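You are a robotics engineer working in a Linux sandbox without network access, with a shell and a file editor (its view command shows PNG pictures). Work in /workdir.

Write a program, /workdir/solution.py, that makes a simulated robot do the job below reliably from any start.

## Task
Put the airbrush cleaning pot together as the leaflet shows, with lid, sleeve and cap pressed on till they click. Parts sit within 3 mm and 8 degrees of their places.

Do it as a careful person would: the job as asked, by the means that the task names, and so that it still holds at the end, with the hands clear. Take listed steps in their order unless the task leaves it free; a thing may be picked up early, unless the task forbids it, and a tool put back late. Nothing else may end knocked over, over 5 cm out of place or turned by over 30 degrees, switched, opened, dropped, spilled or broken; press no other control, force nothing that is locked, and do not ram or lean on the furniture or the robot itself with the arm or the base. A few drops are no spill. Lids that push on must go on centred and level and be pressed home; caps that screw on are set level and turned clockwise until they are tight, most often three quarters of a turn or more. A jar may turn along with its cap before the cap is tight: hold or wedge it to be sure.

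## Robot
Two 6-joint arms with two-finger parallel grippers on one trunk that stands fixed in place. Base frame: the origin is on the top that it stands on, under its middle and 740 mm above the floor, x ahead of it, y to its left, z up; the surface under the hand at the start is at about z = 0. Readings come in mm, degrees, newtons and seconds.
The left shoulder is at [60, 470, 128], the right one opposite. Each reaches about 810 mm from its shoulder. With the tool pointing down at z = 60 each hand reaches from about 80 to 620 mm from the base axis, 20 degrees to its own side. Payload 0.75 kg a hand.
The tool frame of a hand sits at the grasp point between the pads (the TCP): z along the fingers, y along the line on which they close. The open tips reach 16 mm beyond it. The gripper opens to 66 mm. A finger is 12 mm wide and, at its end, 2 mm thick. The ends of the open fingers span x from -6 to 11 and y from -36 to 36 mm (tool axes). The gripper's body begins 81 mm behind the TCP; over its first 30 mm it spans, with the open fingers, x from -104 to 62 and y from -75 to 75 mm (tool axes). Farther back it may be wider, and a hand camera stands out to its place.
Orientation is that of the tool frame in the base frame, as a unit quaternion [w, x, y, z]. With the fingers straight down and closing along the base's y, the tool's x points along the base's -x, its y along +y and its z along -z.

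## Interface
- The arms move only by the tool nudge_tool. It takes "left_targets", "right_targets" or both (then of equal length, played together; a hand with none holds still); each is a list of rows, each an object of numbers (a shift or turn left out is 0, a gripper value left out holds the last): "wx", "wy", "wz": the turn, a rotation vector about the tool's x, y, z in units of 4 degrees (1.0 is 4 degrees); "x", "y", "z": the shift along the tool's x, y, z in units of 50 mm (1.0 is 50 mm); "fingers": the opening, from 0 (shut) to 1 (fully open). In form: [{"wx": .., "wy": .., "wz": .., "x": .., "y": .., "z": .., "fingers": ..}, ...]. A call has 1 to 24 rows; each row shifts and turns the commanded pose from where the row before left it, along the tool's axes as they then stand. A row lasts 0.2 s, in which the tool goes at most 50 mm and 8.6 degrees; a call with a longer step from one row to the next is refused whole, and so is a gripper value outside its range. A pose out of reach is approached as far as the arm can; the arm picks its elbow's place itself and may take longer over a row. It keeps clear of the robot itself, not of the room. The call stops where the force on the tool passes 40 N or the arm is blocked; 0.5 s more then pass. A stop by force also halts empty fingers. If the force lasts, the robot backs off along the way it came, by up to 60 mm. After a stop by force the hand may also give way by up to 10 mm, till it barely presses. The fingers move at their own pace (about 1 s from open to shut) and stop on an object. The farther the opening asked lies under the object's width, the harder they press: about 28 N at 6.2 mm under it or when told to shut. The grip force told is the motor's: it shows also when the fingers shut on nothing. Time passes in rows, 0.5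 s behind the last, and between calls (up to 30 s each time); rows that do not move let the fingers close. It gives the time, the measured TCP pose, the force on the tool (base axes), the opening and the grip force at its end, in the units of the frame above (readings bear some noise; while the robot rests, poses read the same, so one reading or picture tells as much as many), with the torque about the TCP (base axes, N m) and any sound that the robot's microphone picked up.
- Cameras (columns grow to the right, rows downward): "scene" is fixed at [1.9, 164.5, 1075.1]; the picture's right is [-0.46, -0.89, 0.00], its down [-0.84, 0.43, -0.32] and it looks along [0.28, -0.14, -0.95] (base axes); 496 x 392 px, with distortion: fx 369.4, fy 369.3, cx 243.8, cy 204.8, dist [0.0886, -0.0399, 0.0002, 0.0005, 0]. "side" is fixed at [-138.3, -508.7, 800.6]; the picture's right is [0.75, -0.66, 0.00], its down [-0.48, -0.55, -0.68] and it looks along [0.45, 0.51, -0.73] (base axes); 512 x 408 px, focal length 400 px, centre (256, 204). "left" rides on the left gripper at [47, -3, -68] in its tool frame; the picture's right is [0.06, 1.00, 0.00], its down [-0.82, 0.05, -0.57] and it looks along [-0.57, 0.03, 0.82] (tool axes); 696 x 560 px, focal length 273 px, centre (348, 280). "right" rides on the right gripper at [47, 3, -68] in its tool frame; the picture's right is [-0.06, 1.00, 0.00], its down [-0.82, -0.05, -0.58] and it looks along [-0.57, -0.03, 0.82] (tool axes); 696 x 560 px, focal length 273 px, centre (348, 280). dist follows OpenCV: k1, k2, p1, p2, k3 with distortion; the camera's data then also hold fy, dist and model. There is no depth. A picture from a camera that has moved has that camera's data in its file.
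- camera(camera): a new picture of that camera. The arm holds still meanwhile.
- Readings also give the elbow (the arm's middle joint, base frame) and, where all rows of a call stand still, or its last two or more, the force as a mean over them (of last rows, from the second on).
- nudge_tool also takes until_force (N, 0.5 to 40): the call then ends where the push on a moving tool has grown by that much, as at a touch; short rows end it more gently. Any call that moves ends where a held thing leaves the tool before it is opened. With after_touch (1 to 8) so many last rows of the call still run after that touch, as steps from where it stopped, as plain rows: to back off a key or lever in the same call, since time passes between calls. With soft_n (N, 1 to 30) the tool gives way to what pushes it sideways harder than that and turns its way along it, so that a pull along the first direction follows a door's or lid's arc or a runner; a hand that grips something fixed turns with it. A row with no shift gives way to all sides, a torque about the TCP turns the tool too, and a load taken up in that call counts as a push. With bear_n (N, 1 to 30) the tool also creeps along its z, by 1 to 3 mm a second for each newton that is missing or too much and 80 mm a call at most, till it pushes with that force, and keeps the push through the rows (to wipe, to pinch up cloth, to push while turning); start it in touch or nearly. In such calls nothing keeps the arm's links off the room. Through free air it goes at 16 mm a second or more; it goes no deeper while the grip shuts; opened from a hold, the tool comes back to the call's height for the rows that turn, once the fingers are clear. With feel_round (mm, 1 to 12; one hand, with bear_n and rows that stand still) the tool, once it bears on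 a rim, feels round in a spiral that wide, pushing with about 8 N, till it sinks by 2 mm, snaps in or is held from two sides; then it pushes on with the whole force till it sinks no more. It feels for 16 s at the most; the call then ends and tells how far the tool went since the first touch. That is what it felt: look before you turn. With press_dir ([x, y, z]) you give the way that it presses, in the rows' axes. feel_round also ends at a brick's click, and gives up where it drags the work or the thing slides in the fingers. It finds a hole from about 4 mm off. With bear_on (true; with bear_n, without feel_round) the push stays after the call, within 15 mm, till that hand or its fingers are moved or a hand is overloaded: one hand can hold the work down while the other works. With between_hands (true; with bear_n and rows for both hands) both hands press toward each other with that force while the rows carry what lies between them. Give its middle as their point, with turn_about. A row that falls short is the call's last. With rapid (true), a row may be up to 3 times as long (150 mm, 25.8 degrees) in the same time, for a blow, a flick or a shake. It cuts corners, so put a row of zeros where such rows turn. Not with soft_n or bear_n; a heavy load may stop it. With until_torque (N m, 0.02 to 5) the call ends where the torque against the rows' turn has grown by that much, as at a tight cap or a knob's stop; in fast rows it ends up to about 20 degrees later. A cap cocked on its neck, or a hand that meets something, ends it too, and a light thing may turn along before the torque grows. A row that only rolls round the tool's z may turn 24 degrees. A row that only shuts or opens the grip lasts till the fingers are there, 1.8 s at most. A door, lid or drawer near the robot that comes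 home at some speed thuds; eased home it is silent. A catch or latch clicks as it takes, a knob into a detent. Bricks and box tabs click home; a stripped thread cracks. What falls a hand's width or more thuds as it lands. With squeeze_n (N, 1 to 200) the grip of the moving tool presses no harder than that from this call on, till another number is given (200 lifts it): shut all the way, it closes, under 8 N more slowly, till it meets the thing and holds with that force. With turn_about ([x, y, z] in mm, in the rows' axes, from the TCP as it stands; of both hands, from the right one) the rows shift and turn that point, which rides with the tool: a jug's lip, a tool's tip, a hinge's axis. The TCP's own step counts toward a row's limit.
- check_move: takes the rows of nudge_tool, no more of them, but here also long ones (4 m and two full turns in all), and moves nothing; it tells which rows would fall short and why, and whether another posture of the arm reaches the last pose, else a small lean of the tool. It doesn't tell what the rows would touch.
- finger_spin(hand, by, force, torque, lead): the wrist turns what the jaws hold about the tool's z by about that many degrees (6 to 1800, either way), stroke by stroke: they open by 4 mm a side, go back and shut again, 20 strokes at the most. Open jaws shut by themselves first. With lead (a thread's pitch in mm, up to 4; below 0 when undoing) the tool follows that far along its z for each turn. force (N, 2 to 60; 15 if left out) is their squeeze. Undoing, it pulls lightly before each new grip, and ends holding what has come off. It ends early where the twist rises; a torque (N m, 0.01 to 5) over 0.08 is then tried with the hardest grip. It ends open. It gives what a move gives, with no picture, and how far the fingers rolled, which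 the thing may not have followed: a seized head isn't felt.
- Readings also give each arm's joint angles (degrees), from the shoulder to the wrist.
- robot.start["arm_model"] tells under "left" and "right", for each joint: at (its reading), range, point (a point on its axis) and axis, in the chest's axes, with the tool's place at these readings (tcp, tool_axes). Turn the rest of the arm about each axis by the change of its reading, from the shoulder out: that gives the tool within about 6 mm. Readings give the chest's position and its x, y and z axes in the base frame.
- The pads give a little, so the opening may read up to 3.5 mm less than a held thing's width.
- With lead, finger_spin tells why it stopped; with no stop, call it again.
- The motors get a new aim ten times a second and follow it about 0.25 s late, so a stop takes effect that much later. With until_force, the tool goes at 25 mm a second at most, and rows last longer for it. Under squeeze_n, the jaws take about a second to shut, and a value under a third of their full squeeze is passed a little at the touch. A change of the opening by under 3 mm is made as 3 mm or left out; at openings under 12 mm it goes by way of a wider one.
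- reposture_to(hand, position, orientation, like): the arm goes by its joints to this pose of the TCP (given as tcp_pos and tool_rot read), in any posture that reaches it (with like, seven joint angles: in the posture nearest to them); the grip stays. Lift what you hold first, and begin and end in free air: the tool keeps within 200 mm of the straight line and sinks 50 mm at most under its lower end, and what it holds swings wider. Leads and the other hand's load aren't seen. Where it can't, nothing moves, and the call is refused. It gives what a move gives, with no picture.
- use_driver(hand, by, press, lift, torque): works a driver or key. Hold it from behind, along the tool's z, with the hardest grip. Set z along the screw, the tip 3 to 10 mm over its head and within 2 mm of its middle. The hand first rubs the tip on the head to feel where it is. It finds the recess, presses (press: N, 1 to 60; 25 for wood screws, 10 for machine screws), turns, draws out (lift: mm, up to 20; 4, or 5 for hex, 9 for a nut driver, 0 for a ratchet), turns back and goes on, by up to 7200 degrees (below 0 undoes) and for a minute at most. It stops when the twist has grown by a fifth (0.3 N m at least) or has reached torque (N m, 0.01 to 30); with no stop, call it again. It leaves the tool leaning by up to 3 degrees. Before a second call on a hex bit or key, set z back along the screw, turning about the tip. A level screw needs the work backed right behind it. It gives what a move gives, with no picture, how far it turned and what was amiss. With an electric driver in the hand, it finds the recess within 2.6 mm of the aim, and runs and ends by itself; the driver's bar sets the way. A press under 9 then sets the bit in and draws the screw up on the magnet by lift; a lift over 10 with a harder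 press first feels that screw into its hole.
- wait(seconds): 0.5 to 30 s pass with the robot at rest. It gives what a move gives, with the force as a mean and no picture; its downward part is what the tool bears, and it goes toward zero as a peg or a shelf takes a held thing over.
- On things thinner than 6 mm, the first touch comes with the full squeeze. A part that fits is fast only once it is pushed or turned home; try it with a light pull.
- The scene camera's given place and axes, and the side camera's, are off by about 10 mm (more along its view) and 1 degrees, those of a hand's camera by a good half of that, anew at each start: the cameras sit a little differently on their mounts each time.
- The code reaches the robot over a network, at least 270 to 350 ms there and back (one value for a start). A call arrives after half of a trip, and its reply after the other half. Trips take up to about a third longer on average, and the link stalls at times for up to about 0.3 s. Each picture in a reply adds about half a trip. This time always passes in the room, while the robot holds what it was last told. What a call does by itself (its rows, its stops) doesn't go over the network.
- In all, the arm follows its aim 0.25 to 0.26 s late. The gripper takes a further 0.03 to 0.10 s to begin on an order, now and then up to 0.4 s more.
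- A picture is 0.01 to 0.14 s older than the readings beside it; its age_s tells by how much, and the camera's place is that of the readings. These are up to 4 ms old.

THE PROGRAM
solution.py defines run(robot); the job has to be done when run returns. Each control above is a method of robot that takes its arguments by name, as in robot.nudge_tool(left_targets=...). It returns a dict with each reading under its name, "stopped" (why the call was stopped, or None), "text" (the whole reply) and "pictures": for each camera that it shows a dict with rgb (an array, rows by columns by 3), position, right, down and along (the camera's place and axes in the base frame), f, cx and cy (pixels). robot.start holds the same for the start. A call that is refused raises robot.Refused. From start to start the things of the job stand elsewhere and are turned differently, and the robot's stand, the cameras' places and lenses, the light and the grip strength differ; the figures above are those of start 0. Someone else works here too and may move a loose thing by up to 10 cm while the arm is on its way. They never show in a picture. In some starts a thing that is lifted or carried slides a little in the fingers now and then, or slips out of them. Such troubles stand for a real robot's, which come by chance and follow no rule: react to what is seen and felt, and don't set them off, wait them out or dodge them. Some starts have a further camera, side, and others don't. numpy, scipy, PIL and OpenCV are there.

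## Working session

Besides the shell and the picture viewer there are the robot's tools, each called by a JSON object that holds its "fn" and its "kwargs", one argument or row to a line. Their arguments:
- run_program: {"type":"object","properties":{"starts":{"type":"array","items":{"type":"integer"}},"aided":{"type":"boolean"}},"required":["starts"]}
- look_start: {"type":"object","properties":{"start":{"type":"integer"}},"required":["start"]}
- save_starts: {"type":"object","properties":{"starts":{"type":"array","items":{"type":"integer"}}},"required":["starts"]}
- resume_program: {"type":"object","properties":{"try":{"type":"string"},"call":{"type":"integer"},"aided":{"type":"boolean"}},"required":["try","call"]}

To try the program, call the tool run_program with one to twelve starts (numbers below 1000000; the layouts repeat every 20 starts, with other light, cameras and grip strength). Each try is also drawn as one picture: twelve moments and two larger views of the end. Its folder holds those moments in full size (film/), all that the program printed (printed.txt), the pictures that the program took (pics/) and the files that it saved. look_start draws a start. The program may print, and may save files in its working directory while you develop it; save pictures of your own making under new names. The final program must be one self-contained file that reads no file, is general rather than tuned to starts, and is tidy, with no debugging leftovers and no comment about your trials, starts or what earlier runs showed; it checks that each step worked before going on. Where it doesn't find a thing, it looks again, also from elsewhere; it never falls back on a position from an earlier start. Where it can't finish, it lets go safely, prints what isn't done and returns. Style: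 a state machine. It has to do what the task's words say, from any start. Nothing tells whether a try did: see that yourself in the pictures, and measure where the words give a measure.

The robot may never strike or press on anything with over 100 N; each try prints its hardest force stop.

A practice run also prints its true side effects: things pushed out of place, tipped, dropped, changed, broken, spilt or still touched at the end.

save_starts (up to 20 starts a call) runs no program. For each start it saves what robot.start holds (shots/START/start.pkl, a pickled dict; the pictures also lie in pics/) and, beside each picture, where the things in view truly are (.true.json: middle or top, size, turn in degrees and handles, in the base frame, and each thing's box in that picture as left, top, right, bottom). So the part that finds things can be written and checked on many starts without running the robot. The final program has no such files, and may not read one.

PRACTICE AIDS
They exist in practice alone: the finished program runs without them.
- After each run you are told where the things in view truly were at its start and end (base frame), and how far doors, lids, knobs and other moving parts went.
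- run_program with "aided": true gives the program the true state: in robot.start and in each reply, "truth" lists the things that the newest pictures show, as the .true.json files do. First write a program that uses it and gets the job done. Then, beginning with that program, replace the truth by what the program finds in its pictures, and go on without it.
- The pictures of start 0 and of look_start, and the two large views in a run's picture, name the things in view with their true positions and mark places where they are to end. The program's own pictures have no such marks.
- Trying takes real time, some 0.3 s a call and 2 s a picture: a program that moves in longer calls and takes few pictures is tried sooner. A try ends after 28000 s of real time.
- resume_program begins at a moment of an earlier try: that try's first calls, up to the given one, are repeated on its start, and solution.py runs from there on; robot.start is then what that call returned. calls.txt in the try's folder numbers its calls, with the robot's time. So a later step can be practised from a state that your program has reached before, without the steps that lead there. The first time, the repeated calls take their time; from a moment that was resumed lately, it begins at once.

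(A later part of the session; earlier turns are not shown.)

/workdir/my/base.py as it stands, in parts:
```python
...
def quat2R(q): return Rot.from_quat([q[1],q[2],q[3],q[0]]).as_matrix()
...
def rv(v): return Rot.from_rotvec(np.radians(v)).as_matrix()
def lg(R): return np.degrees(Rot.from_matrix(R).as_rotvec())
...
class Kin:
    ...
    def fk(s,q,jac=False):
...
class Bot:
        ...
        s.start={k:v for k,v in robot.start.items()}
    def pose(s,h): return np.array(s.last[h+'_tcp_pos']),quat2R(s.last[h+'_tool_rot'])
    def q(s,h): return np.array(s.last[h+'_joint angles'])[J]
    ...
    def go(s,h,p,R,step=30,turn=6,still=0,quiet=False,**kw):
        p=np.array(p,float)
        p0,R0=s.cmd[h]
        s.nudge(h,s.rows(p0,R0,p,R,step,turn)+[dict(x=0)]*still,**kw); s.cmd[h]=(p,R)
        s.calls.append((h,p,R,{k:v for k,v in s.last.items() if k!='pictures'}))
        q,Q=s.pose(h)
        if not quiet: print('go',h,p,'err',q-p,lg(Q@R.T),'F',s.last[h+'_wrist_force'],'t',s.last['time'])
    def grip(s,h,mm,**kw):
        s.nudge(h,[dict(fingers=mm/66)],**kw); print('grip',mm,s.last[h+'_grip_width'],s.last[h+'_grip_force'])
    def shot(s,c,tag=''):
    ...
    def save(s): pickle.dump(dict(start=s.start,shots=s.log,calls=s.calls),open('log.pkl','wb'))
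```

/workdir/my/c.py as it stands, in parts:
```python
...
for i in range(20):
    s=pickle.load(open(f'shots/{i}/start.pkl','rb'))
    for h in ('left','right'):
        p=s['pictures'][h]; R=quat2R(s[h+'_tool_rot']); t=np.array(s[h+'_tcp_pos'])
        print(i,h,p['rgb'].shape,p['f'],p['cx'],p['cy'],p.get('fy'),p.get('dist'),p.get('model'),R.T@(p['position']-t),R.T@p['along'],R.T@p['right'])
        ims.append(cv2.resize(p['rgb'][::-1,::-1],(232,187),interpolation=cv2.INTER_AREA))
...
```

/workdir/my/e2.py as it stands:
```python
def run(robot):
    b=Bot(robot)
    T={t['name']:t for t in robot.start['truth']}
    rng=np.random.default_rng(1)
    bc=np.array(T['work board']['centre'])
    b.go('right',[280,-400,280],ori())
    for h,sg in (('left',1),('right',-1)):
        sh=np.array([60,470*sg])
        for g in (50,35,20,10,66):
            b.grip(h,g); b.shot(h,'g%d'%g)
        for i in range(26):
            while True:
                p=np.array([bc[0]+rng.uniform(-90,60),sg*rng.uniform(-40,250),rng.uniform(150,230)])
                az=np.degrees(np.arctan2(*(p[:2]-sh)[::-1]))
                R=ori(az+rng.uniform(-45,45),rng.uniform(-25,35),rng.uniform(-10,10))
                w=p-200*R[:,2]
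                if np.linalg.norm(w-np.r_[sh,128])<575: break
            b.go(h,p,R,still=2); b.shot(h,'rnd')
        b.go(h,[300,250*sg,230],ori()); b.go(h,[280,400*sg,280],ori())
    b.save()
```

```bash
cd /workdir
cat > my/v.py <<'E'
import pickle,cv2,numpy as np
rows=[]
for st,h in ((10,'left'),(4,'right'),(15,'left')):
    D=pickle.load(open(f'runs/004_start{st}/log.pkl','rb'))
    S=[s for s in D['shots'] if s['cam']==h]
    r=[]
    for k in (7,1):
        im=S[k]['pic']['rgb'][190:330,200:480].astype(float)/255
        r.append(cv2.resize((im**0.55*255).astype(np.uint8),None,fx=2.5,fy=2.5,interpolation=cv2.INTER_CUBIC))
    rows.append(np.hstack(r))
cv2.imwrite('my/a.png',np.vstack(rows)[:,:,::-1])
E
python3 my/v.py
```

```text
(no output)
```

View /workdir/my/a.png

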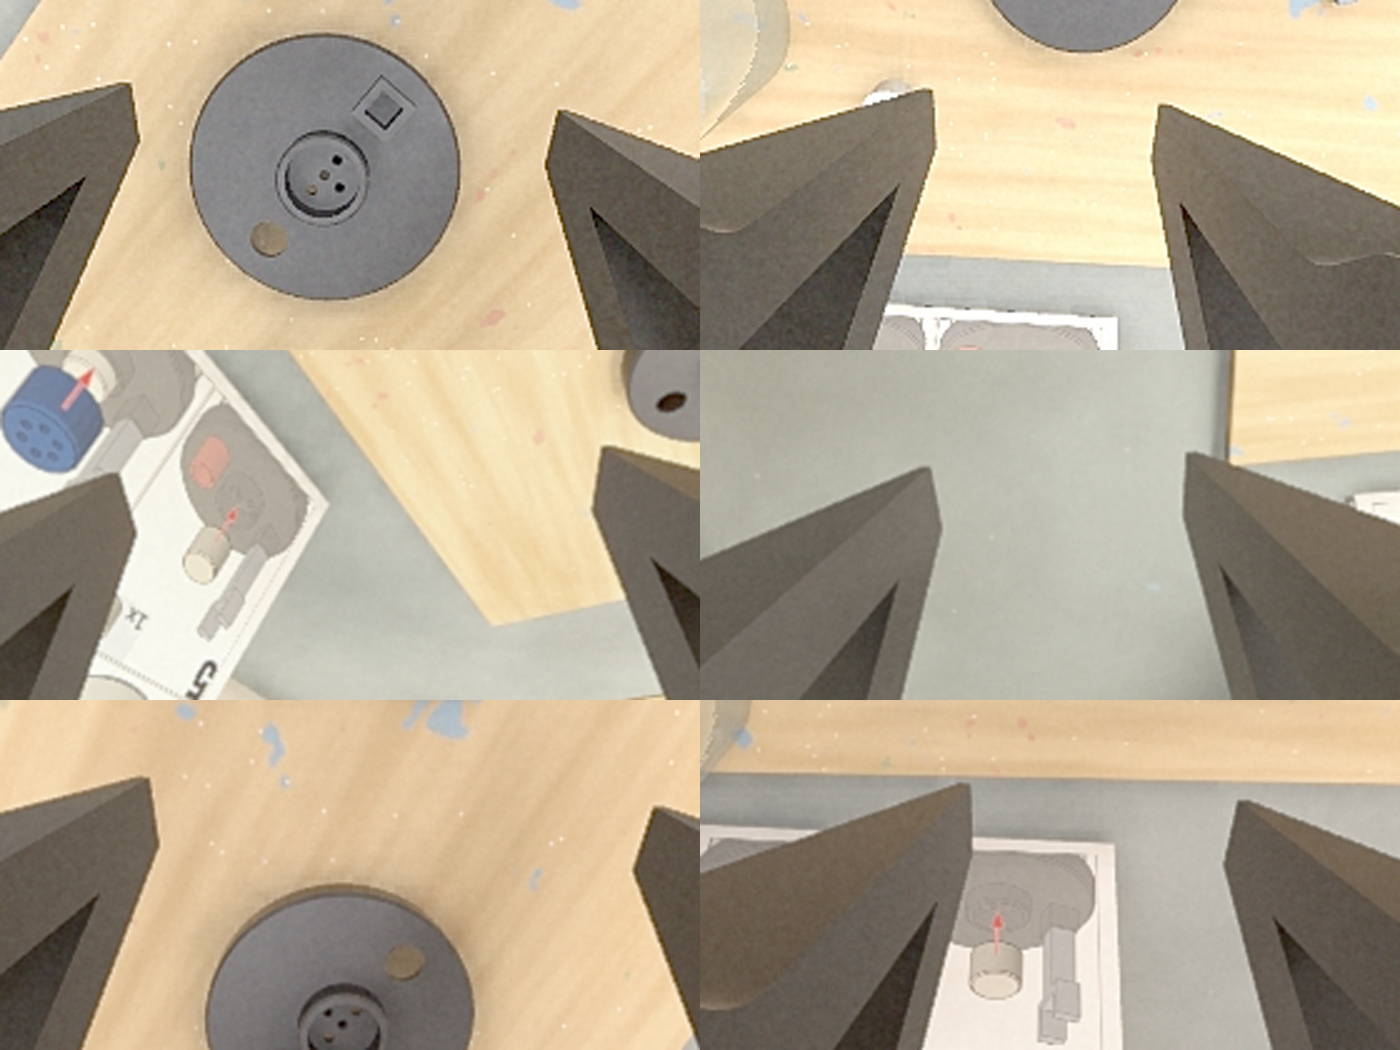

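```bash
cd /workdir; cat > my/fing.py <<'E'
import sys; sys.path.insert(0,'my')
from base import *
import cv2
from scipy.optimize import least_squares
from scipy.ndimage import map_coordinates
from scipy.sparse import lil_matrix
def camin(pic,t,R):
    return R.T@(pic['position']-t), R.T@np.array([pic['right'],pic['down'],pic['along']]).T
def lines(im):
    "three silhouette lines per finger from the dark region"
    g=cv2.GaussianBlur(im.astype(np.float32).max(2),(0,0),1.0)
    out=[]
    dark=(g<62).astype(np.uint8)
    dark=cv2.morphologyEx(dark,cv2.MORPH_CLOSE,np.ones((5,5),np.uint8))
    return g,dark
data=[];nom={'left':[],'right':[]}
for i in range(20):
    s=pickle.load(open(f'shots/{i}/start.pkl','rb'))
    for h in nom:
        nom[h].append(camin(s['pictures'][h],np.array(s[h+'_tcp_pos']),quat2R(s[h+'_tool_rot'])))
        data.append(((i,h),66.,s['pictures'][h]['rgb']))
NOM={h:(np.mean([a for a,b in v],0),Rot.from_matrix([b for a,b in v]).mean().as_matrix()) for h,v in nom.items()}
print(NOM)
for st in (10,4,15):
    D=pickle.load(open(f'runs/004_start{st}/log.pkl','rb'))
    for s in D['shots']:
        if s['tag'][0]=='g' and s['tag'] not in ('g10',): data.append(((st,s['cam']),s['read'][s['cam']+'_grip_width'],s['pic']['rgb']))
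def model(m,w):
    A=m[0:3];B=m[3:6];C=m[6:9];Dn=m[9:12];E=m[12:15];F=m[15:18]
    P=[];T=[]
    for sg in (-1,1):
        f=lambda p:np.array([p[0],sg*(p[1]+w/2),p[2]])
        for a,b,n,lo,hi in ((C,Dn,14,.05,1),(A,B,8,.2,.8),(E,F,24,.05,1)):
            a,b=f(a),f(b); t=np.linspace(lo,hi,n)[:,None]; P.append(a+(b-a)*t)
        T+= [np.tile((f(C)-f(Dn))*sg,(14,1)),np.tile((f(B)-f(A))*sg,(8,1)),np.tile((f(F)-f(E))*sg,(24,1))]
    return np.vstack(P),np.vstack(T)
def proj(P,c,R):
    Q=(P-c)@R; return Q[...,:2]/Q[...,2:]*273+[347.5,279.5]
def campose(k,x): c,R=NOM[k[1]]; return c+x[:3],rv(x[3:])@R
def geom(m,w,k,x):
    P,T=model(m,w); c,R=campose(k,x); uv=proj(P,c,R); t=proj(P+T*1e-3,c,R)-uv; t/=np.linalg.norm(t,axis=1)[:,None]
    return uv,np.c_[-t[:,1],t[:,0]]
m=np.array([5,0,16, -5,0,16, 5,2,16, 12,21,-10, -5,0,16, -12,0,-30.])
if os.path.exists('my/fm.npy'): m=np.load('my/fm.npy')
G=[cv2.GaussianBlur(d[2].astype(np.float32).mean(2),(0,0),.8) for d in data]
keys=sorted(set(d[0] for d in data)); X={k:np.zeros(6) for k in keys}
samp=lambda g,p:map_coordinates(g,[p[...,1],p[...,0]],order=1,mode='nearest')
gr=np.stack(np.meshgrid(*[np.arange(-21,21.1,1.5)]*3),-1).reshape(-1,3)
for d,g in list(zip(data,G))[:40]:
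    P,T=model(m,66); c,R=NOM[d[0][1]]; uv,n=geom(m,66,d[0],np.zeros(6))
    U=proj(P[None]-gr[:,None],c,R); L=np.log(g+15)
    sc=np.clip(samp(L,U+3*n)-samp(L,U-3*n),-.5,.7).mean(1); X[d[0]][:3]=gr[sc.argmax()]
for rng in (12,8,5,3,2,2):
    obs=[]
    for d,g in zip(data,G):
        uv,n=geom(m,d[1],d[0],X[d[0]]); s=np.arange(-rng-1,rng+1.01,.25)
        pr=samp(g,uv[:,None]+s[None,:,None]*n[:,None]); de=pr[:,6:]-pr[:,:-6]; s=s[3:-3]
        k=de.argmax(1); ok=(de.max(1)>12)
        wv=np.clip(de-.6*de.max(1)[:,None],0,None)*(abs(s-s[k][:,None])<2); off=(wv*s).sum(1)/(wv.sum(1)+1e-9)
        obs.append((uv+n*off[:,None],n,ok))
    m0=m.copy()
    def res(z):
        mm=z[:18]; r=[]
        for d,(q,n,ok) in zip(data,obs):
            i=keys.index(d[0]); P,T=model(mm,d[1]); c,R=campose(d[0],z[18+6*i:24+6*i]); uv=proj(P,c,R); t=proj(P+T*1e-3,c,R)-uv; t/=np.linalg.norm(t,axis=1)[:,None]
            r.append(((uv-q)*np.c_[-t[:,1],t[:,0]]).sum(1)*ok)
        r.append((z[18:].reshape(-1,6)/[8,8,8,.8,.8,.8]).ravel()*.5); r.append((mm-m0)*.05); r.append((mm[3:6]-mm[12:15])*5)
        return np.concatenate(r)
    z=np.r_[m,np.concatenate([X[k] for k in keys])]; N=len(res(z)); S=lil_matrix((N,len(z)),dtype=int); S[:,:18]=1
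    for j,d in enumerate(data): i=keys.index(d[0]); S[92*j:92*j+92,18+6*i:24+6*i]=1
    for i in range(len(z)-18): S[92*len(data)+i,18+i]=1
    from scipy.optimize._numdiff import approx_derivative
    for it in range(4):
        r=res(z); Jm=approx_derivative(res,z,method='2-point',sparsity=S.tocsr()).toarray(); w=1/np.sqrt(1+(r/(rng/5))**2); w[92*len(data):]=1
        z=z-np.linalg.lstsq(Jm*w[:,None],r*w,rcond=None)[0]
    m=z[:18]; X={k:z[18+6*i:24+6*i] for i,k in enumerate(keys)}; r=res(z)[:92*len(data)]
    print(rng,m,np.median(abs(r)))
np.save('my/fm.npy',m)
R_=r.reshape(-1,92)
for i,d in enumerate(data[:40]): print(d[0],X[d[0]],np.percentile(abs(R_[i]),80).round(2),obs[i][2].sum())
print(np.percentile(abs(R_[40:]),80,axis=1))
A=np.array(list(X.values())); print(A.mean(0),A.std(0))
pickle.dump({k:campose(k,X[k]) for k in keys},open('my/mounts.pkl','wb'))
E
time python3 my/fing.py
```

```text
{'left': (array([ 46.7 ,  -2.86, -68.63]), array([[ 0.06, -0.82, -0.57],
       [ 1.  ,  0.05,  0.03],
       [-0.  , -0.58,  0.82]])), 'right': (array([ 47.04,   2.97, -68.23]), array([[-0.06, -0.82, -0.57],
       [ 1.  , -0.05, -0.03],
       [ 0.  , -0.58,  0.82]]))}
12 [  5.14   0.02  16.04  -1.87  -0.11  15.51   7.79   0.87  17.15  13.65  14.51 -12.43  -1.87  -0.08  15.52 -17.54   4.3  -27.58] 0.10533987355039841
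8 [  5.14  -0.02  15.86  -1.66  -0.08  15.75   7.83   1.18  17.29  13.91  14.08 -12.56  -1.66  -0.09  15.75 -17.49   4.35 -27.59] 0.07726748970935667
5 [  5.14  -0.02  15.83  -1.67  -0.08  15.74   7.85   1.15  17.28  13.9   14.1  -12.55  -1.67  -0.08  15.74 -17.48   4.36 -27.6 ] 0.07257246712088167
3 [  5.14  -0.03  15.8   -1.68  -0.08  15.72   7.86   1.15  17.28  13.92  14.06 -12.57  -1.68  -0.07  15.72 -17.47   4.36 -27.6 ] 0.07125854908564591
2 [  5.14  -0.03  15.8   -1.68  -0.08  15.72   7.85   1.17  17.29  13.92  14.06 -12.57  -1.68  -0.07  15.72 -17.47   4.36 -27.6 ] 0.07076555327790268
2 [  5.14  -0.03  15.8   -1.68  -0.08  15.72   7.85   1.17  17.29  13.92  14.06 -12.57  -1.68  -0.07  15.72 -17.47   4.36 -27.6 ] 0.07088097498459274
(0, 'left') [ 8.01  0.87  1.   -0.4  -0.18  0.07] 0.13 92
(0, 'right') [ 0.58  6.15  3.96  0.48  0.46 -0.15] 0.12 92
(1, 'left') [-8.42 -0.15  8.23 -0.26  0.07 -0.1 ] 0.15 90
(1, 'right') [-3.42 -2.43 -4.12 -0.01 -0.57 -0.44] 0.08 92
(2, 'left') [-0.8  -7.73 -1.14 -0.02 -0.28 -0.55] 0.1 90
(2, 'right') [-9.8  -1.2   7.88  0.19 -0.24  0.49] 0.17 92
(3, 'left') [ 1.28  4.64 -6.79 -0.22 -0.7  -0.31] 0.16 92
(3, 'right') [ 2.28 -4.4  -1.86 -0.16 -0.45  0.2 ] 0.11 91
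(4, 'left') [ 3.35  2.47 -7.24 -0.63  0.37 -0.83] 0.16 92
(4, 'right') [ 1.21  2.   -1.66  0.41  0.43  0.11] 0.11 89
(5, 'left') [-0.32 -5.41  3.74 -0.35 -0.35 -0.34] 0.1 92
(5, 'right') [ 8.5   0.54 -9.91 -0.03 -0.83 -0.2 ] 0.12 92
(6, 'left') [ 3.05 -0.58  3.24 -0.56  0.38 -0.84] 0.15 87
(6, 'right') [-4.36  3.7   3.81  0.15  0.27  0.22] 0.11 90
(7, 'left') [-2.5   0.53  3.45  0.05  0.27  0.04] 0.09 92
(7, 'right') [-0.06  0.81 -0.33  0.04  0.01  0.51] 0.12 92
(8, 'left') [ 4.91 -1.55 -5.3  -0.1   0.39 -0.68] 0.09 91
(8, 'right') [ 2.99 -2.58 -2.05  0.26  0.51  0.07] 0.17 92
(9, 'left') [ 2.18  4.46  4.24 -0.3   0.53 -0.4 ] 0.16 83
(9, 'right') [-4.6  -4.18  7.65 -0.08  0.1   0.19] 0.12 87
(10, 'left') [  4.8    3.8  -13.9    0.2    0.79  -0.34] 0.13 92
(10, 'right') [-9.14  2.07  4.39  0.62 -0.36  0.26] 0.16 92
(11, 'left') [-4.02 -0.5   2.1  -0.16  0.23 -0.37] 0.1 82
(11, 'right') [ 0.8  -4.95  4.91  0.2   0.09  0.4 ] 0.13 90
(12, 'left') [-2.88  6.42 -1.73 -0.03  0.1  -0.82] 0.12 92
(12, 'right') [-1.34 -3.72 -2.37  0.6   0.2   0.46] 0.1 92
(13, 'left') [-0.15 -0.47  1.82 -0.01 -0.09 -0.22] 0.11 92
(13, 'right') [ 7.59 -6.22 -6.12  0.45 -0.22  0.21] 0.11 89
(14, 'left') [-3.98  1.33 -6.03 -0.2  -0.06 -0.58] 0.16 90
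(14, 'right') [-3.95  3.66 -0.95  0.47  0.22 -0.14] 0.12 92
(15, 'left') [-1.25 -4.64  1.96 -0.33 -0.39 -0.23] 0.15 92
(15, 'right') [ 1.27  0.22 -2.92  0.53 -0.02  0.06] 0.13 92
(16, 'left') [-0.76  1.94 -1.02 -0.13 -0.18 -0.15] 0.12 91
(16, 'right') [ 5.77  3.31 -4.45  0.33  0.51  0.23] 0.1 89
(17, 'left') [ 7.37  3.24  4.45 -0.1  -0.62 -0.3 ] 0.14 85
(17, 'right') [-1.91 -1.1   1.38  0.35  0.27 -0.31] 0.16 88
(18, 'left') [ 0.56 -1.27  5.19 -0.4  -0.67  0.5 ] 0.19 90
(18, 'right') [-3.11 -2.89  5.46  0.86 -0.23 -0.3 ] 0.13 92
(19, 'left') [-4.63  1.38  1.87 -0.6   0.01  0.13] 0.18 91
(19, 'right') [ 4.91 -0.46 -0.82 -0.03  0.23 -0.04] 0.09 91
[0.11 0.15 0.18 0.14 0.16 0.15 0.19 0.13 0.13 0.19 0.33 0.15 0.11 0.13 0.26 0.15 0.23 0.14 0.23 0.26 0.19 0.16 0.2  0.11]
[-0.   -0.07  0.    0.03  0.   -0.11] [4.48 3.39 4.93 0.35 0.39 0.37]
real	0m16.862s
user	0m19.072s
sys	0m1.417s
```

```bash
cd /workdir
cat > my/slam.py <<'E'
import sys; sys.path.insert(0,'my')
from base import *
import cv2
from scipy.sparse import coo_matrix
from scipy.sparse.linalg import spsolve
import scipy.sparse as sp
Z=12.;RES=.7;HP=14
def proj(P,c,R):
    Q=(P-c)@R; return Q[...,:2]/Q[...,2:]*273+[347.5,279.5]
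def wood(im):
    f=cv2.GaussianBlur(im.astype(np.float32),(0,0),1.5)+4
    m=((f[...,0]-f[...,2])/f[...,0]>.27)&(f[...,0]>110)&(f[...,1]/f[...,0]>.55)
    m=m.astype(np.uint8); bad=(f.max(2)<80).astype(np.uint8)
    n,lab,st,_=cv2.connectedComponentsWithStats(1-m)
    m|=(st[:,4]<500)[lab].astype(np.uint8)
    return cv2.erode(m&(1-bad),np.ones((7,7),np.uint8))
def ortho(im,m,c,R,org,shape):
    K=np.array([[273,0,347.5],[0,273,279.5],[0,0,1]]); H=K@R.T@np.array([[RES,0,org[0]-c[0]],[0,RES,org[1]-c[1]],[0,0,Z-c[2]]])
    fl=cv2.INTER_LINEAR|cv2.WARP_INVERSE_MAP
    o=cv2.warpPerspective(np.log(im.astype(np.float32)+10),H,shape,flags=fl); M=cv2.warpPerspective(m,H,shape,flags=cv2.INTER_NEAREST|cv2.WARP_INVERSE_MAP)
    u,v=np.meshgrid(np.arange(shape[0]),np.arange(shape[1])); d=H[2,0]*u+H[2,1]*v+H[2,2]
    M=(M*((d>20)&(d<400))).astype(np.float32)
    b=lambda x,s:cv2.GaussianBlur(x,(0,0),s)
    o=o*M[...,None]; o=(b(o,1.2)/(b(M,1.2)[...,None]+1e-3)-b(o,5)/(b(M,5)[...,None]+1e-3))*M[...,None]
    return o,cv2.erode(M,np.ones((2*HP+1,2*HP+1),np.uint8)),M
def match(o,V,M,org,LM,rad):
    out=[]
    for i,(xy,tp) in enumerate(LM):
        u,v=np.round((xy-org)/RES).astype(int)
        if u<HP+rad or v<HP+rad or u>=o.shape[1]-HP-rad or v>=o.shape[0]-HP-rad or not (V if rad<8 else M)[v,u]: continue
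        r=cv2.matchTemplate(o[v-HP-rad:v+HP+rad+1,u-HP-rad:u+HP+rad+1],tp,cv2.TM_CCOEFF_NORMED)
        b,a=np.unravel_index(r.argmax(),r.shape)
        if r[b,a]<.55 or min(a,b)==0 or max(a,b)==2*rad: continue
        w=r[b-1:b+2,a-1:a+2]; g=np.array([w[1,2]-w[1,0],w[2,1]-w[0,1]])/2; xy_=(w[2,2]+w[0,0]-w[0,2]-w[2,0])/4
        Hs=np.array([[w[1,2]+w[1,0]-2*w[1,1],xy_],[xy_,w[2,1]+w[0,1]-2*w[1,1]]])
        if np.linalg.det(Hs)<=0: continue
        d=-np.linalg.solve(Hs,g)
        if abs(d).max()>1: continue
        out.append((i,*(org+RES*(np.array([u+a-rad,v+b-rad])+d))))
    return np.array(out).reshape(-1,3)
def ba(poses,priors,pts,obs,it=4):
    n=len(poses); k=obs[:,0].astype(int); l=obs[:,1].astype(int); N=len(obs)
    for _ in range(it):
        C=np.array([p[0] for p in poses])[k]; Rs=np.array([p[1] for p in poses])[k]; d=np.c_[pts[l],np.full(N,Z)]-C
        Q=np.einsum('ni,nij->nj',d,Rs); r=Q[:,:2]/Q[:,2:]*273+[347.5,279.5]-obs[:,2:]
        Jq=np.zeros((N,2,3)); Jq[:,0,0]=Jq[:,1,1]=273/Q[:,2]; Jq[:,:,2]=-273*Q[:,:2]/Q[:,2:]**2
        Jw=np.einsum('nij,nkj->nik',Jq,Rs); Jr=np.radians(np.cross(Jw,d[:,None]))
        w=1/np.sqrt(1+(r**2).sum(1)/.5**2)/.3
        Jm=np.concatenate([-Jw,Jr,Jw[:,:,:2]],2)*w[:,None,None]
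        cols=np.c_[6*k[:,None]+np.arange(6),6*n+2*l[:,None]+np.arange(2)]
        A=coo_matrix((Jm.ravel(),(np.repeat(np.arange(2*N),8),np.repeat(cols[:,None],2,1).ravel())),shape=(2*N,6*n+2*len(pts))).tocsr()
        pw=np.r_[np.tile(1/np.array([30,30,30,8,8,8.])**2,n),np.full(2*len(pts),1e-6)]
        e=np.r_[np.concatenate([np.r_[p[0]-q[0],lg(p[1]@q[1].T)] for p,q in zip(poses,priors)]),np.zeros(2*len(pts))]
        dx=-spsolve((A.T@A+sp.diags(pw)).tocsc(),A.T@(r*w[:,None]).ravel()+pw*e)
        poses=[(p[0]+dx[6*i:6*i+3],rv(dx[6*i+3:6*i+6])@p[1]) for i,p in enumerate(poses)]; pts=pts+dx[6*n:].reshape(-1,2)
    return poses,pts,np.hypot(*r.T)
if __name__=='__main__':
  st=int(sys.argv[1]); D=pickle.load(open(f'runs/004_start{st}/log.pkl','rb')); MT=pickle.load(open('my/mounts.pkl','rb'))
  bc=np.array([t for t in D['start']['truth'] if t['name']=='work board'][0]['centre'])
  org=bc[:2]-[200,400]; shape=(int(400/RES),int(800/RES))
  S=[s for s in D['shots'] if s['tag']=='rnd']; LM=[];poses=[];pri=[];obs=[];used=[];corr={}
  for s in S:
    h=s['cam']; t=np.array(s['read'][h+'_tcp_pos']); R=quat2R(s['read'][h+'_tool_rot']); mc,mR=MT[(st,h)]
    c,Rc=t+R@mc,R@mR; p0=(c,Rc); im=s['pic']['rgb']; m=wood(im); mt=np.zeros((0,3))
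    if h in corr: c,Rc=c+R@corr[h][0],R@corr[h][1]@mR
    if LM:
      for rad in (60,12,4):
        o,V,M=ortho(im,m,c,Rc,org,shape); mt=match(o,V,M,org,LM,rad)
        if len(mt)<10: break
        P=np.array([[*LM[int(i)][0],Z] for i in mt[:,0]]); uv=proj(np.c_[mt[:,1:],np.full(len(mt),Z)],c,Rc)
        Hh,inl=cv2.findHomography(P[:,:2],uv,cv2.RANSAC,3 if rad>20 else 1.5); inl=inl.ravel()>0; mt=mt[inl];uv=uv[inl]
        if len(mt)<10: break
        K=np.array([[273,0,347.5],[0,273,279.5],[0,0,1]])
        ok,r_,t_=cv2.solvePnP(P[inl],uv,K,None,cv2.Rodrigues(Rc.T)[0],(-Rc.T@c).reshape(3,1),True); Rc=cv2.Rodrigues(r_)[0].T; c=-Rc@t_.ravel()
      if len(mt)<12: print('lost',len(mt),end='; '); continue
      obs+=[(len(poses),i,*u) for i,u in zip(mt[:,0],uv)]
      corr[h]=(R.T@(c-p0[0]),R.T@Rc@mR.T)
    o,V,M=ortho(im,m,c,Rc,org,shape)
    free=V.astype(np.uint8)
    for xy,_ in LM: cv2.circle(free,tuple(int(a) for a in (xy-org)/RES),16,0,-1)
    e=sum(cv2.cornerMinEigenVal(np.ascontiguousarray(o[...,i]),15) for i in range(3)); e=e*free
    for _ in range(150):
        v,u=np.unravel_index(e.argmax(),e.shape)
        if e[v,u]<2e-5: break
        xy=org+RES*np.array([u,v]); LM.append([xy,o[v-HP:v+HP+1,u-HP:u+HP+1].copy()]); obs.append((len(poses),len(LM)-1,*proj(np.r_[xy,Z],c,Rc))); cv2.circle(e,(int(u),int(v)),16,0,-1)
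    poses.append((c,Rc));pri.append(p0);used.append(s)
    if len(poses)>1:
        poses,pts,r=ba(poses,pri,np.array([l[0] for l in LM]),np.array(obs),3)
        for l,p in zip(LM,pts): l[0]=p
    print(len(mt),end=' ')
  print('\nLM',len(LM),'res',np.percentile(r,[50,90]))
  pickle.dump([(s['cam'],s['read'],p,s['pic']['rgb']) for s,p in zip(used,poses)],open(f'my/poses{st}.pkl','wb'))
  for s,p in list(zip(used,poses))[::4]:
    h=s['cam']; t=np.array(s['read'][h+'_tcp_pos']); R=quat2R(s['read'][h+'_tool_rot']); mc,mR=MT[(st,h)]; Rt=p[1]@mR.T; tt=p[0]-Rt@mc
    print(h,t,'dp',tt-t,'dR',lg(Rt@R.T),'tool',R.T@(tt-t),lg(R.T@Rt))
E
time python3 my/slam.py 10; time python3 my/slam.py 4
```

```text
0 29 108 110 167 162 213 255 211 271 204 216 264 236 170 249 276 243 211 221 220 205 232 231 228 167 180 264 223 229 146 308 235 285 236 121 132 240 277 228 164 193 273 199 226 156 163 258 147 298 149 110 
LM 946 res [0.19 0.68]
left [337.9 233.7 158.6] dp [-4.34 -2.5   0.08] dR [-2.13  2.71  1.51] tool [ 4.33 -2.51  0.35] [ 2.29  2.76 -1.14]
left [338.  -3. 202.] dp [0.03 1.86 0.07] dR [-0.99  3.08  0.49] tool [ 1.    1.49 -0.5 ] [ 2.41  1.81 -1.26]
left [300.4 -36.8 204.1] dp [ 1.7   3.25 -3.36] dR [-0.29  3.08  1.08] tool [2.41 3.29 2.84] [ 1.69  2.13 -1.83]
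left [275.8 146.4 181.4] dp [-2.81  0.77 -2.73] dR [-0.91  3.02  1.54] tool [ 3.33 -1.07  1.93] [ 2.04  1.96 -2.08]
left [403.9 188.8 214.1] dp [-3.18 -1.04 -0.81] dR [-2.21  2.42  1.  ] tool [ 2.86 -1.83  0.56] [ 2.56  1.46 -1.75]
left [354.9 161.2 187.2] dp [-3.28 -1.2   1.3 ] dR [-1.91  2.86  0.96] tool [ 0.45 -3.63 -0.72] [ 3.44 -0.54 -0.77]
left [316.  175.9 146.5] dp [-3.88 -0.73 -0.49] dR [-1.49  2.94  1.62] tool [ 1.72 -3.55  0.56] [ 3.32  0.58 -1.45]
right [ 283.5 -110.2  164.1] dp [-0.91 -1.69 -1.52] dR [ 0.16  0.44 -1.08] tool [1.62 0.31 1.81] [-0.61 -0.18  0.99]
right [ 327.2 -156.8  153.9] dp [-0.37 -1.17 -1.22] dR [ 0.12  0.15 -1.05] tool [ 0.43 -0.88  1.43] [-0.61 -0.09  0.88]
right [ 356.3 -139.4  146. ] dp [ 0.02 -0.66 -0.62] dR [ 0.7   0.82 -1.06] tool [ 0.82 -0.14  0.37] [-0.52 -0.28  1.4 ]
right [351.2 -34.9 182.8] dp [-1.58 -1.64 -1.55] dR [ 0.42  0.74 -0.95] tool [1.78 1.78 1.12] [-0.45 -0.46  1.1 ]
right [ 292.8 -183.9  167.9] dp [ 0.02 -0.99 -0.88] dR [ 0.39  0.47 -1.05] tool [ 1.06 -0.12  0.78] [-0.39 -0.45  1.06]
right [ 362.4 -202.4  174.5] dp [ 0.71 -0.56 -0.  ] dR [ 0.76  0.87 -1.08] tool [ 0.41 -0.81 -0.05] [-0.47 -0.41  1.45]
0 23 161 123 256 208 181 245 273 225 217 322 232 223 276 259 189 303 334 346 310 291 378 239 298 258 121 366 210 204 179 188 200 288 266 117 266 191 305 216 193 172 201 142 201 277 238 260 175 228 304 222 
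LM 989 res [0.15 0.59]
left [239.1 231.5 160.7] dp [-0.65 -1.51 -0.66] dR [-1.05  1.63  1.59] tool [ 0.23 -1.63  0.65] [ 1.55  1.4  -1.38]
left [304.6 168.1 191.8] dp [ 0.08 -0.88 -0.14] dR [-0.97  1.74  1.04] tool [-0.87 -0.22 -0.04] [ 2.16 -0.43 -0.44]
left [182.5 198.2 200.8] dp [-0.28 -0.99  0.03] dR [-0.79  1.96  1.34] tool [-0.41 -0.95 -0.03] [ 2.12  0.89 -0.98]
left [293.4  85.1 201.1] dp [ 1.13 -0.61  1.09] dR [-0.95  1.99  1.05] tool [-0.64  1.08 -1.12] [ 1.41 -1.53 -1.28]
left [263.3   0.8 185.7] dp [ 1.07  1.   -1.17] dR [-0.58  2.02  1.05] tool [0.94 1.29 0.98] [ 1.76  0.05 -1.55]
left [263.6 107.3 159.7] dp [ 0.15  0.53 -1.41] dR [-0.73  1.89  1.17] tool [0.11 0.2  1.5 ] [ 2.2   0.35 -0.7 ]
left [252.8 160.1 186.9] dp [ 0.18 -1.01  0.06] dR [-0.91  1.9   1.34] tool [-1.02 -0.1  -0.07] [ 2.11 -0.59 -1.22]
right [310.  -32.6 206.3] dp [-2.16  0.49  3.48] dR [ 2.22  0.82 -0.18] tool [-1.03  2.02 -3.44] [-1.35 -1.76  0.83]
right [ 174.4 -238.6  190.9] dp [-3.99  3.19  1.25] dR [ 2.08  1.07 -0.31] tool [-3.22  4.02 -1.06] [-1.08 -2.03  0.53]
right [179.1 -65.5 156.6] dp [-3.79  2.17  1.41] dR [ 2.13  1.49 -0.4 ] tool [-1.42  4.14 -1.36] [-1.79 -1.93 -0.04]
right [281.8  19.6 156.2] dp [-1.51  1.38  4.03] dR [ 2.15  0.88 -0.41] tool [-3.01  1.22 -3.14] [-0.05 -2.34  0.32]
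right [ 260.4 -161.5  162.7] dp [-2.74  2.4  -0.37] dR [ 2.48  0.63 -0.65] tool [1.8  3.14 0.56] [-2.62 -0.05 -0.29]
right [256.8 -33.1 174.2] dp [-2.34  1.65  3.37] dR [ 2.13  0.99 -0.45] tool [-2.91  1.74 -2.84] [-0.26 -2.3   0.56]
real	1m57.719s
user	1m57.646s
sys	0m1.230s

real	2m12.825s
user	2m12.415s
sys	0m1.725s
```

```bash
cd /workdir
(OMP_NUM_THREADS=1 python3 my/slam.py 15 > my/s15.txt &) ; cat > my/a2.py <<'E'
import sys; sys.path.insert(0,'my')
from base import *
MT=pickle.load(open('my/mounts.pkl','rb'))
for st in (10,4):
  D=pickle.load(open(f'runs/004_start{st}/log.pkl','rb')); P=pickle.load(open(f'my/poses{st}.pkl','rb'))
  for h in ('left','right'):
    K=Kin(D['start'],h); Y=[];F={}
    for hh,rd,p,_ in P:
        if hh!=h: continue
        t=np.array(rd[h+'_tcp_pos']); R=quat2R(rd[h+'_tool_rot']); mc,mR=MT[(st,h)]; Rt=p[1]@mR.T; tt=p[0]-Rt@mc
        q=np.array(rd[h+'_joint angles'])[J]; _,_,Jc,A,Pt=K.fk(q,True)
        Y.append(np.r_[tt-t,lg(Rt@R.T)])
        G=np.eye(6); G[:3,3:]=np.radians(np.cross(np.eye(3),t-[300,0,12])).T
        tau=np.array([A[j]@np.cross(Pt[5]-Pt[j],[0,0,-1]) if j<3 else A[j]@np.cross(t-Pt[j],[0,0,-1]) for j in range(6)])/500
        tq=Jc.T@np.r_[np.array(rd[h+'_wrist_force'])/1000,np.radians(rd[h+'_torque'])]*57.3
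        sc=np.zeros((6,1)); sc[:3,0]=(t-[300,0,12])/100
        for k,v in dict(base=G,tool=np.kron(np.eye(2),R),off=Jc,sag=Jc*tau,gain=Jc*(q-K.at)/50,fr=Jc*tq,scale=sc,sgn=Jc*np.sign(tq)).items(): F.setdefault(k,[]).append(v)
    Y=np.array(Y); W=np.array([1,1,1,4,4,4.])
    print(st,h,len(Y))
    for ks in (['base'],['base','tool'],['base','off'],['base','tool','off'],['base','tool','off','scale'],['base','tool','off','sag'],['base','tool','off','gain'],['base','tool','off','sag','fr'],['base','tool','off','sag','sgn']):
        A=np.concatenate([np.array(F[k]) for k in ks],2); n=A.shape[2]
        x=np.linalg.lstsq(np.vstack([(A*W[:,None]).reshape(-1,n),.05*np.eye(n)]),np.r_[(Y*W).ravel(),np.zeros(n)],rcond=None)[0]
        print('  ',ks,(Y-A@x).std(0), x if ks in (['base','tool','off','sag'],) else x[-6:] if ks[-1] in('fr','sgn') else '')
E
python3 my/a2.py
```

```text
10 left 26
   ['base'] [1.25 1.88 3.46 0.5  0.18 0.4 ] 
   ['base', 'tool'] [1.22 1.89 2.8  0.54 0.21 0.43] 
   ['base', 'off'] [0.22 0.31 0.16 0.09 0.07 0.06] 
   ['base', 'tool', 'off'] [0.21 0.31 0.15 0.06 0.06 0.05] 
   ['base', 'tool', 'off', 'scale'] [0.14 0.14 0.1  0.05 0.06 0.04] 
   ['base', 'tool', 'off', 'sag'] [0.21 0.31 0.15 0.05 0.06 0.05] [ 1.27 -3.21 -0.93 -0.2  -0.03  0.11  0.07 -0.19 -0.19  0.18  0.03  1.43 -1.2  -0.26  0.17  2.98  1.    1.07  0.    0.05  0.01 -0.13 -0.15  0.42]
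   ['base', 'tool', 'off', 'gain'] [0.14 0.14 0.09 0.04 0.07 0.05] 
   ['base', 'tool', 'off', 'sag', 'fr'] [0.19 0.29 0.14 0.05 0.07 0.05] [ 0.01  0.   -0.    0.04  0.01  0.51]
   ['base', 'tool', 'off', 'sag', 'sgn'] [0.19 0.3  0.15 0.05 0.07 0.05] [ 0.   -0.02  0.01  0.01  0.01  0.02]
10 right 26
   ['base'] [1.82 1.14 1.32 0.3  0.28 0.1 ] 
   ['base', 'tool'] [0.55 0.51 0.97 0.14 0.11 0.14] 
   ['base', 'off'] [0.25 0.31 0.23 0.1  0.09 0.07] 
   ['base', 'tool', 'off'] [0.23 0.32 0.23 0.05 0.06 0.06] 
   ['base', 'tool', 'off', 'scale'] [0.17 0.15 0.18 0.05 0.06 0.06] 
   ['base', 'tool', 'off', 'sag'] [0.23 0.32 0.24 0.05 0.06 0.06] [-1.26 -2.97 -0.58  0.02 -0.43  0.58  0.2   0.   -0.15 -0.21  0.02  0.43 -0.26  0.46 -0.25  0.78  0.06  0.88  0.   -0.02 -0.21  0.01  0.09 -0.11]
   ['base', 'tool', 'off', 'gain'] [0.19 0.17 0.19 0.06 0.06 0.06] 
   ['base', 'tool', 'off', 'sag', 'fr'] [0.22 0.29 0.21 0.05 0.06 0.06] [-0.01 -0.02  0.01  0.08 -0.01 -0.02]
   ['base', 'tool', 'off', 'sag', 'sgn'] [0.22 0.3  0.18 0.05 0.06 0.06] [-0.   -0.02  0.04  0.01 -0.03 -0.01]
4 left 26
   ['base'] [1.01 1.55 2.4  0.32 0.15 0.21] 
   ['base', 'tool'] [0.52 1.25 1.92 0.38 0.13 0.23] 
   ['base', 'off'] [0.19 0.23 0.14 0.07 0.08 0.07] 
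   ['base', 'tool', 'off'] [0.17 0.22 0.13 0.05 0.05 0.07] 
   ['base', 'tool', 'off', 'scale'] [0.14 0.11 0.11 0.05 0.05 0.06] 
   ['base', 'tool', 'off', 'sag'] [0.17 0.22 0.13 0.04 0.05 0.07] [ 1.16 -2.33  0.1  -0.07 -0.14 -0.44 -0.04 -0.1   0.08  0.16 -0.07  0.73 -0.95 -0.14  0.29  2.03  0.26  1.22 -0.    0.03  0.04  0.06 -0.14 -0.12]
   ['base', 'tool', 'off', 'gain'] [0.15 0.11 0.12 0.04 0.05 0.06] 
   ['base', 'tool', 'off', 'sag', 'fr'] [0.17 0.17 0.13 0.05 0.05 0.06] [-0.   -0.03  0.01  0.06  0.   -0.54]
   ['base', 'tool', 'off', 'sag', 'sgn'] [0.17 0.17 0.11 0.05 0.05 0.06] [-0.   -0.02  0.02  0.02  0.01 -0.02]
4 right 26
   ['base'] [1.17 0.84 2.39 0.14 0.44 0.24] 
   ['base', 'tool'] [1.24 0.73 1.72 0.15 0.43 0.28] 
   ['base', 'off'] [0.21 0.27 0.16 0.08 0.06 0.08] 
   ['base', 'tool', 'off'] [0.2  0.28 0.16 0.05 0.05 0.05] 
   ['base', 'tool', 'off', 'scale'] [0.14 0.15 0.12 0.05 0.05 0.05] 
   ['base', 'tool', 'off', 'sag'] [0.2  0.28 0.16 0.05 0.04 0.05] [-2.09 -4.14 -5.63 -0.12  0.57 -0.44  0.04  0.07 -0.01 -0.17 -0.01  0.33 -0.08 -0.64 -0.29  1.35 -0.94 -0.67 -0.    0.01 -0.06 -0.19  0.02 -0.23]
   ['base', 'tool', 'off', 'gain'] [0.16 0.15 0.14 0.05 0.04 0.05] 
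   ['base', 'tool', 'off', 'sag', 'fr'] [0.19 0.27 0.15 0.05 0.05 0.05] [-0.01  0.01  0.    0.05  0.   -0.01]
   ['base', 'tool', 'off', 'sag', 'sgn'] [0.19 0.26 0.14 0.05 0.05 0.05] [-0.01  0.02 -0.01  0.02  0.    0.  ]
```

```bash
cd /workdir
sleep 60; cat my/s15.txt | head -2; cat > my/a3.py <<'E'
import sys; sys.path.insert(0,'my')
from base import *
MT=pickle.load(open('my/mounts.pkl','rb'))
from scipy.optimize import least_squares
for st in (10,4,15):
  if not os.path.exists(f'my/poses{st}.pkl'): continue
  D=pickle.load(open(f'runs/004_start{st}/log.pkl','rb')); P=pickle.load(open(f'my/poses{st}.pkl','rb'))
  K={h:Kin(D['start'],h) for h in ('left','right')}
  def res(x,mode):
    out=[]
    for hh,rd,p,_ in P:
        i=0 if hh=='left' else 1; k=K[hh]; a=x[5+24*i:5+24*i+24]
        t=np.array(rd[hh+'_tcp_pos']); R=quat2R(rd[hh+'_tool_rot']); mc,mR=MT[(st,hh)]
        q=np.array(rd[hh+'_joint angles'])[J]; t0,R0,Jc,A,Pt=k.fk(q,True)
        tau=np.array([A[j]@np.cross(Pt[5]-Pt[j],[0,0,-1]) if j<3 else A[j]@np.cross(t-Pt[j],[0,0,-1]) for j in range(6)])/500
        t1,R1=k.fk(q+a[:6]+(tau*a[18:24] if 's' in mode else 0)); t=t+t1-t0; R=R1@R0.T@R
        if 'b' in mode: B=rv(a[15:18]); t=B@(t-k.pt[0])+k.pt[0]+a[12:15]; R=B@R
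        c=t+R@(mc+a[6:9]); Rc=R@rv(a[9:12])@mR
        G=rv([0,0,x[3]]); o=np.array([300,0,12]); cm=G@(p[0]-o)*(1+x[4]/100)+o+x[:3]*[1,1,'z' in mode]
        out.append(np.r_[cm-c,4*lg(G@p[1]@Rc.T)])
    pri=np.r_[np.full(5,.01),np.tile(np.r_[np.full(6,.03),np.full(6,.3),np.full(12,.1)],2)]
    return np.r_[np.ravel(out),x*pri]
  for mode in ('','z','b','s'):
    x=np.zeros(53)
    for it in range(3):
        r=res(x,mode); Jm=np.array([(res(x+1e-3*e,mode)-r)/1e-3 for e in np.eye(53)]).T; x-=np.linalg.lstsq(Jm,r,rcond=None)[0]
    r=res(x,mode)[:-53].reshape(-1,6)
    print(st,repr(mode),r.std(0)/[1,1,1,4,4,4],'gauge',x[:5])
    for i in (0,1): a=x[5+24*i:29+24*i]; print('     off',a[:6],'mnt',a[6:12],a[12:18] if 'b' in mode else a[18:] if 's' in mode else '')
E
time OMP_NUM_THREADS=1 python3 my/a3.py
```

```text
10 '' [0.45 0.3  0.35 0.08 0.07 0.06] gauge [-0.32  3.98  0.   -0.03  0.26]
     off [-1.42 -0.46  0.59  3.02  0.74 -0.62] mnt [ 0.34  0.3   0.38  0.24 -0.02 -0.13] 
     off [ 0.14  0.29 -0.27  0.49 -0.1   1.1 ] mnt [ 0.56 -0.28  0.29 -0.16 -0.04  0.08] 
10 'z' [0.35 0.29 0.37 0.07 0.07 0.06] gauge [-0.47  3.99  2.52 -0.04  0.13]
     off [-1.39 -0.51  0.35  3.02  1.02 -0.57] mnt [ 0.12  0.27 -0.13  0.24 -0.   -0.14] 
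     off [ 0.17  0.21 -0.49  0.5   0.15  1.11] mnt [ 0.37 -0.28 -0.23 -0.16  0.    0.11] 
10 'b' [0.2  0.17 0.16 0.05 0.06 0.05] gauge [-1.37  3.94  0.   -0.13  0.48]
     off [-1.44 -0.02  0.34  2.93  0.8  -0.36] mnt [ 0.16  0.13  0.34  0.18  0.05 -0.03] [-0.04  1.78 -0.01 -0.34 -0.11 -0.27]
     off [ 0.87  0.63 -0.45  0.74 -0.02  1.18] mnt [ 0.25 -0.08 -0.13 -0.21  0.04  0.12] [ 0.06 -1.82 -0.78  0.1  -0.44 -0.7 ]
10 's' [0.45 0.3  0.32 0.08 0.07 0.06] gauge [-0.44  3.8  -0.   -0.06  0.26]
     off [-1.4  -0.32  0.78  3.03  0.77 -0.62] mnt [ 0.39  0.3   0.33  0.24 -0.05 -0.13] [ 0.   -0.11 -0.38  0.22  0.11  0.25]
     off [ 0.14  0.1   0.06  0.49 -0.12  1.12] mnt [ 0.63 -0.28  0.32 -0.16 -0.03  0.08] [ 0.    0.16 -0.46 -0.06  0.32  0.  ]
4 '' [0.34 0.29 0.43 0.09 0.06 0.07] gauge [-0.53  3.22  0.    0.42  0.15]
     off [-0.98 -0.36  0.62  1.93  0.1   0.32] mnt [ 0.41  0.27  0.08  0.17 -0.1  -0.11] 
     off [-0.14 -0.5   0.27  1.7  -1.28 -0.58] mnt [ 0.12 -0.09  0.54 -0.28 -0.05  0.15] 
4 'z' [0.31 0.27 0.43 0.09 0.06 0.07] gauge [-0.56  3.21  1.58  0.41  0.07]
     off [-0.97 -0.37  0.43  1.93  0.29  0.34] mnt [ 0.31  0.27 -0.2   0.17 -0.09 -0.12] 
     off [-0.14 -0.53  0.1   1.71 -1.1  -0.57] mnt [ 0.03 -0.09  0.23 -0.28 -0.02  0.16] 
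4 'b' [0.17 0.15 0.12 0.05 0.05 0.06] gauge [ 0.59  3.72 -0.    0.59  0.31]
     off [-1.12 -0.01  0.42  2.    0.11  0.43] mnt [ 0.18  0.12  0.23  0.16 -0.05 -0.07] [ 0.    1.29  0.41 -0.16 -0.16 -0.03]
     off [ 0.12 -0.51 -0.28  1.35 -1.03 -0.44] mnt [ 0.11 -0.09  0.11 -0.18 -0.01  0.09] [-0.01 -1.33 -0.99 -0.06  0.55 -0.05]
4 's' [0.34 0.28 0.37 0.07 0.07 0.07] gauge [-0.78  3.16 -0.    0.42  0.2 ]
     off [-0.96 -0.51  0.89  1.94  0.12  0.39] mnt [ 0.41  0.25  0.09  0.16 -0.11 -0.06] [-0.    0.16 -0.42  0.21  0.14 -0.08]
     off [-0.11 -0.44  0.86  1.73 -1.21 -0.57] mnt [ 0.23 -0.09  0.45 -0.26 -0.12  0.16] [ 0.   -0.07 -0.99  1.04  0.42  0.04]
real	0m25.890s
user	0m24.424s
sys	0m0.210s
```

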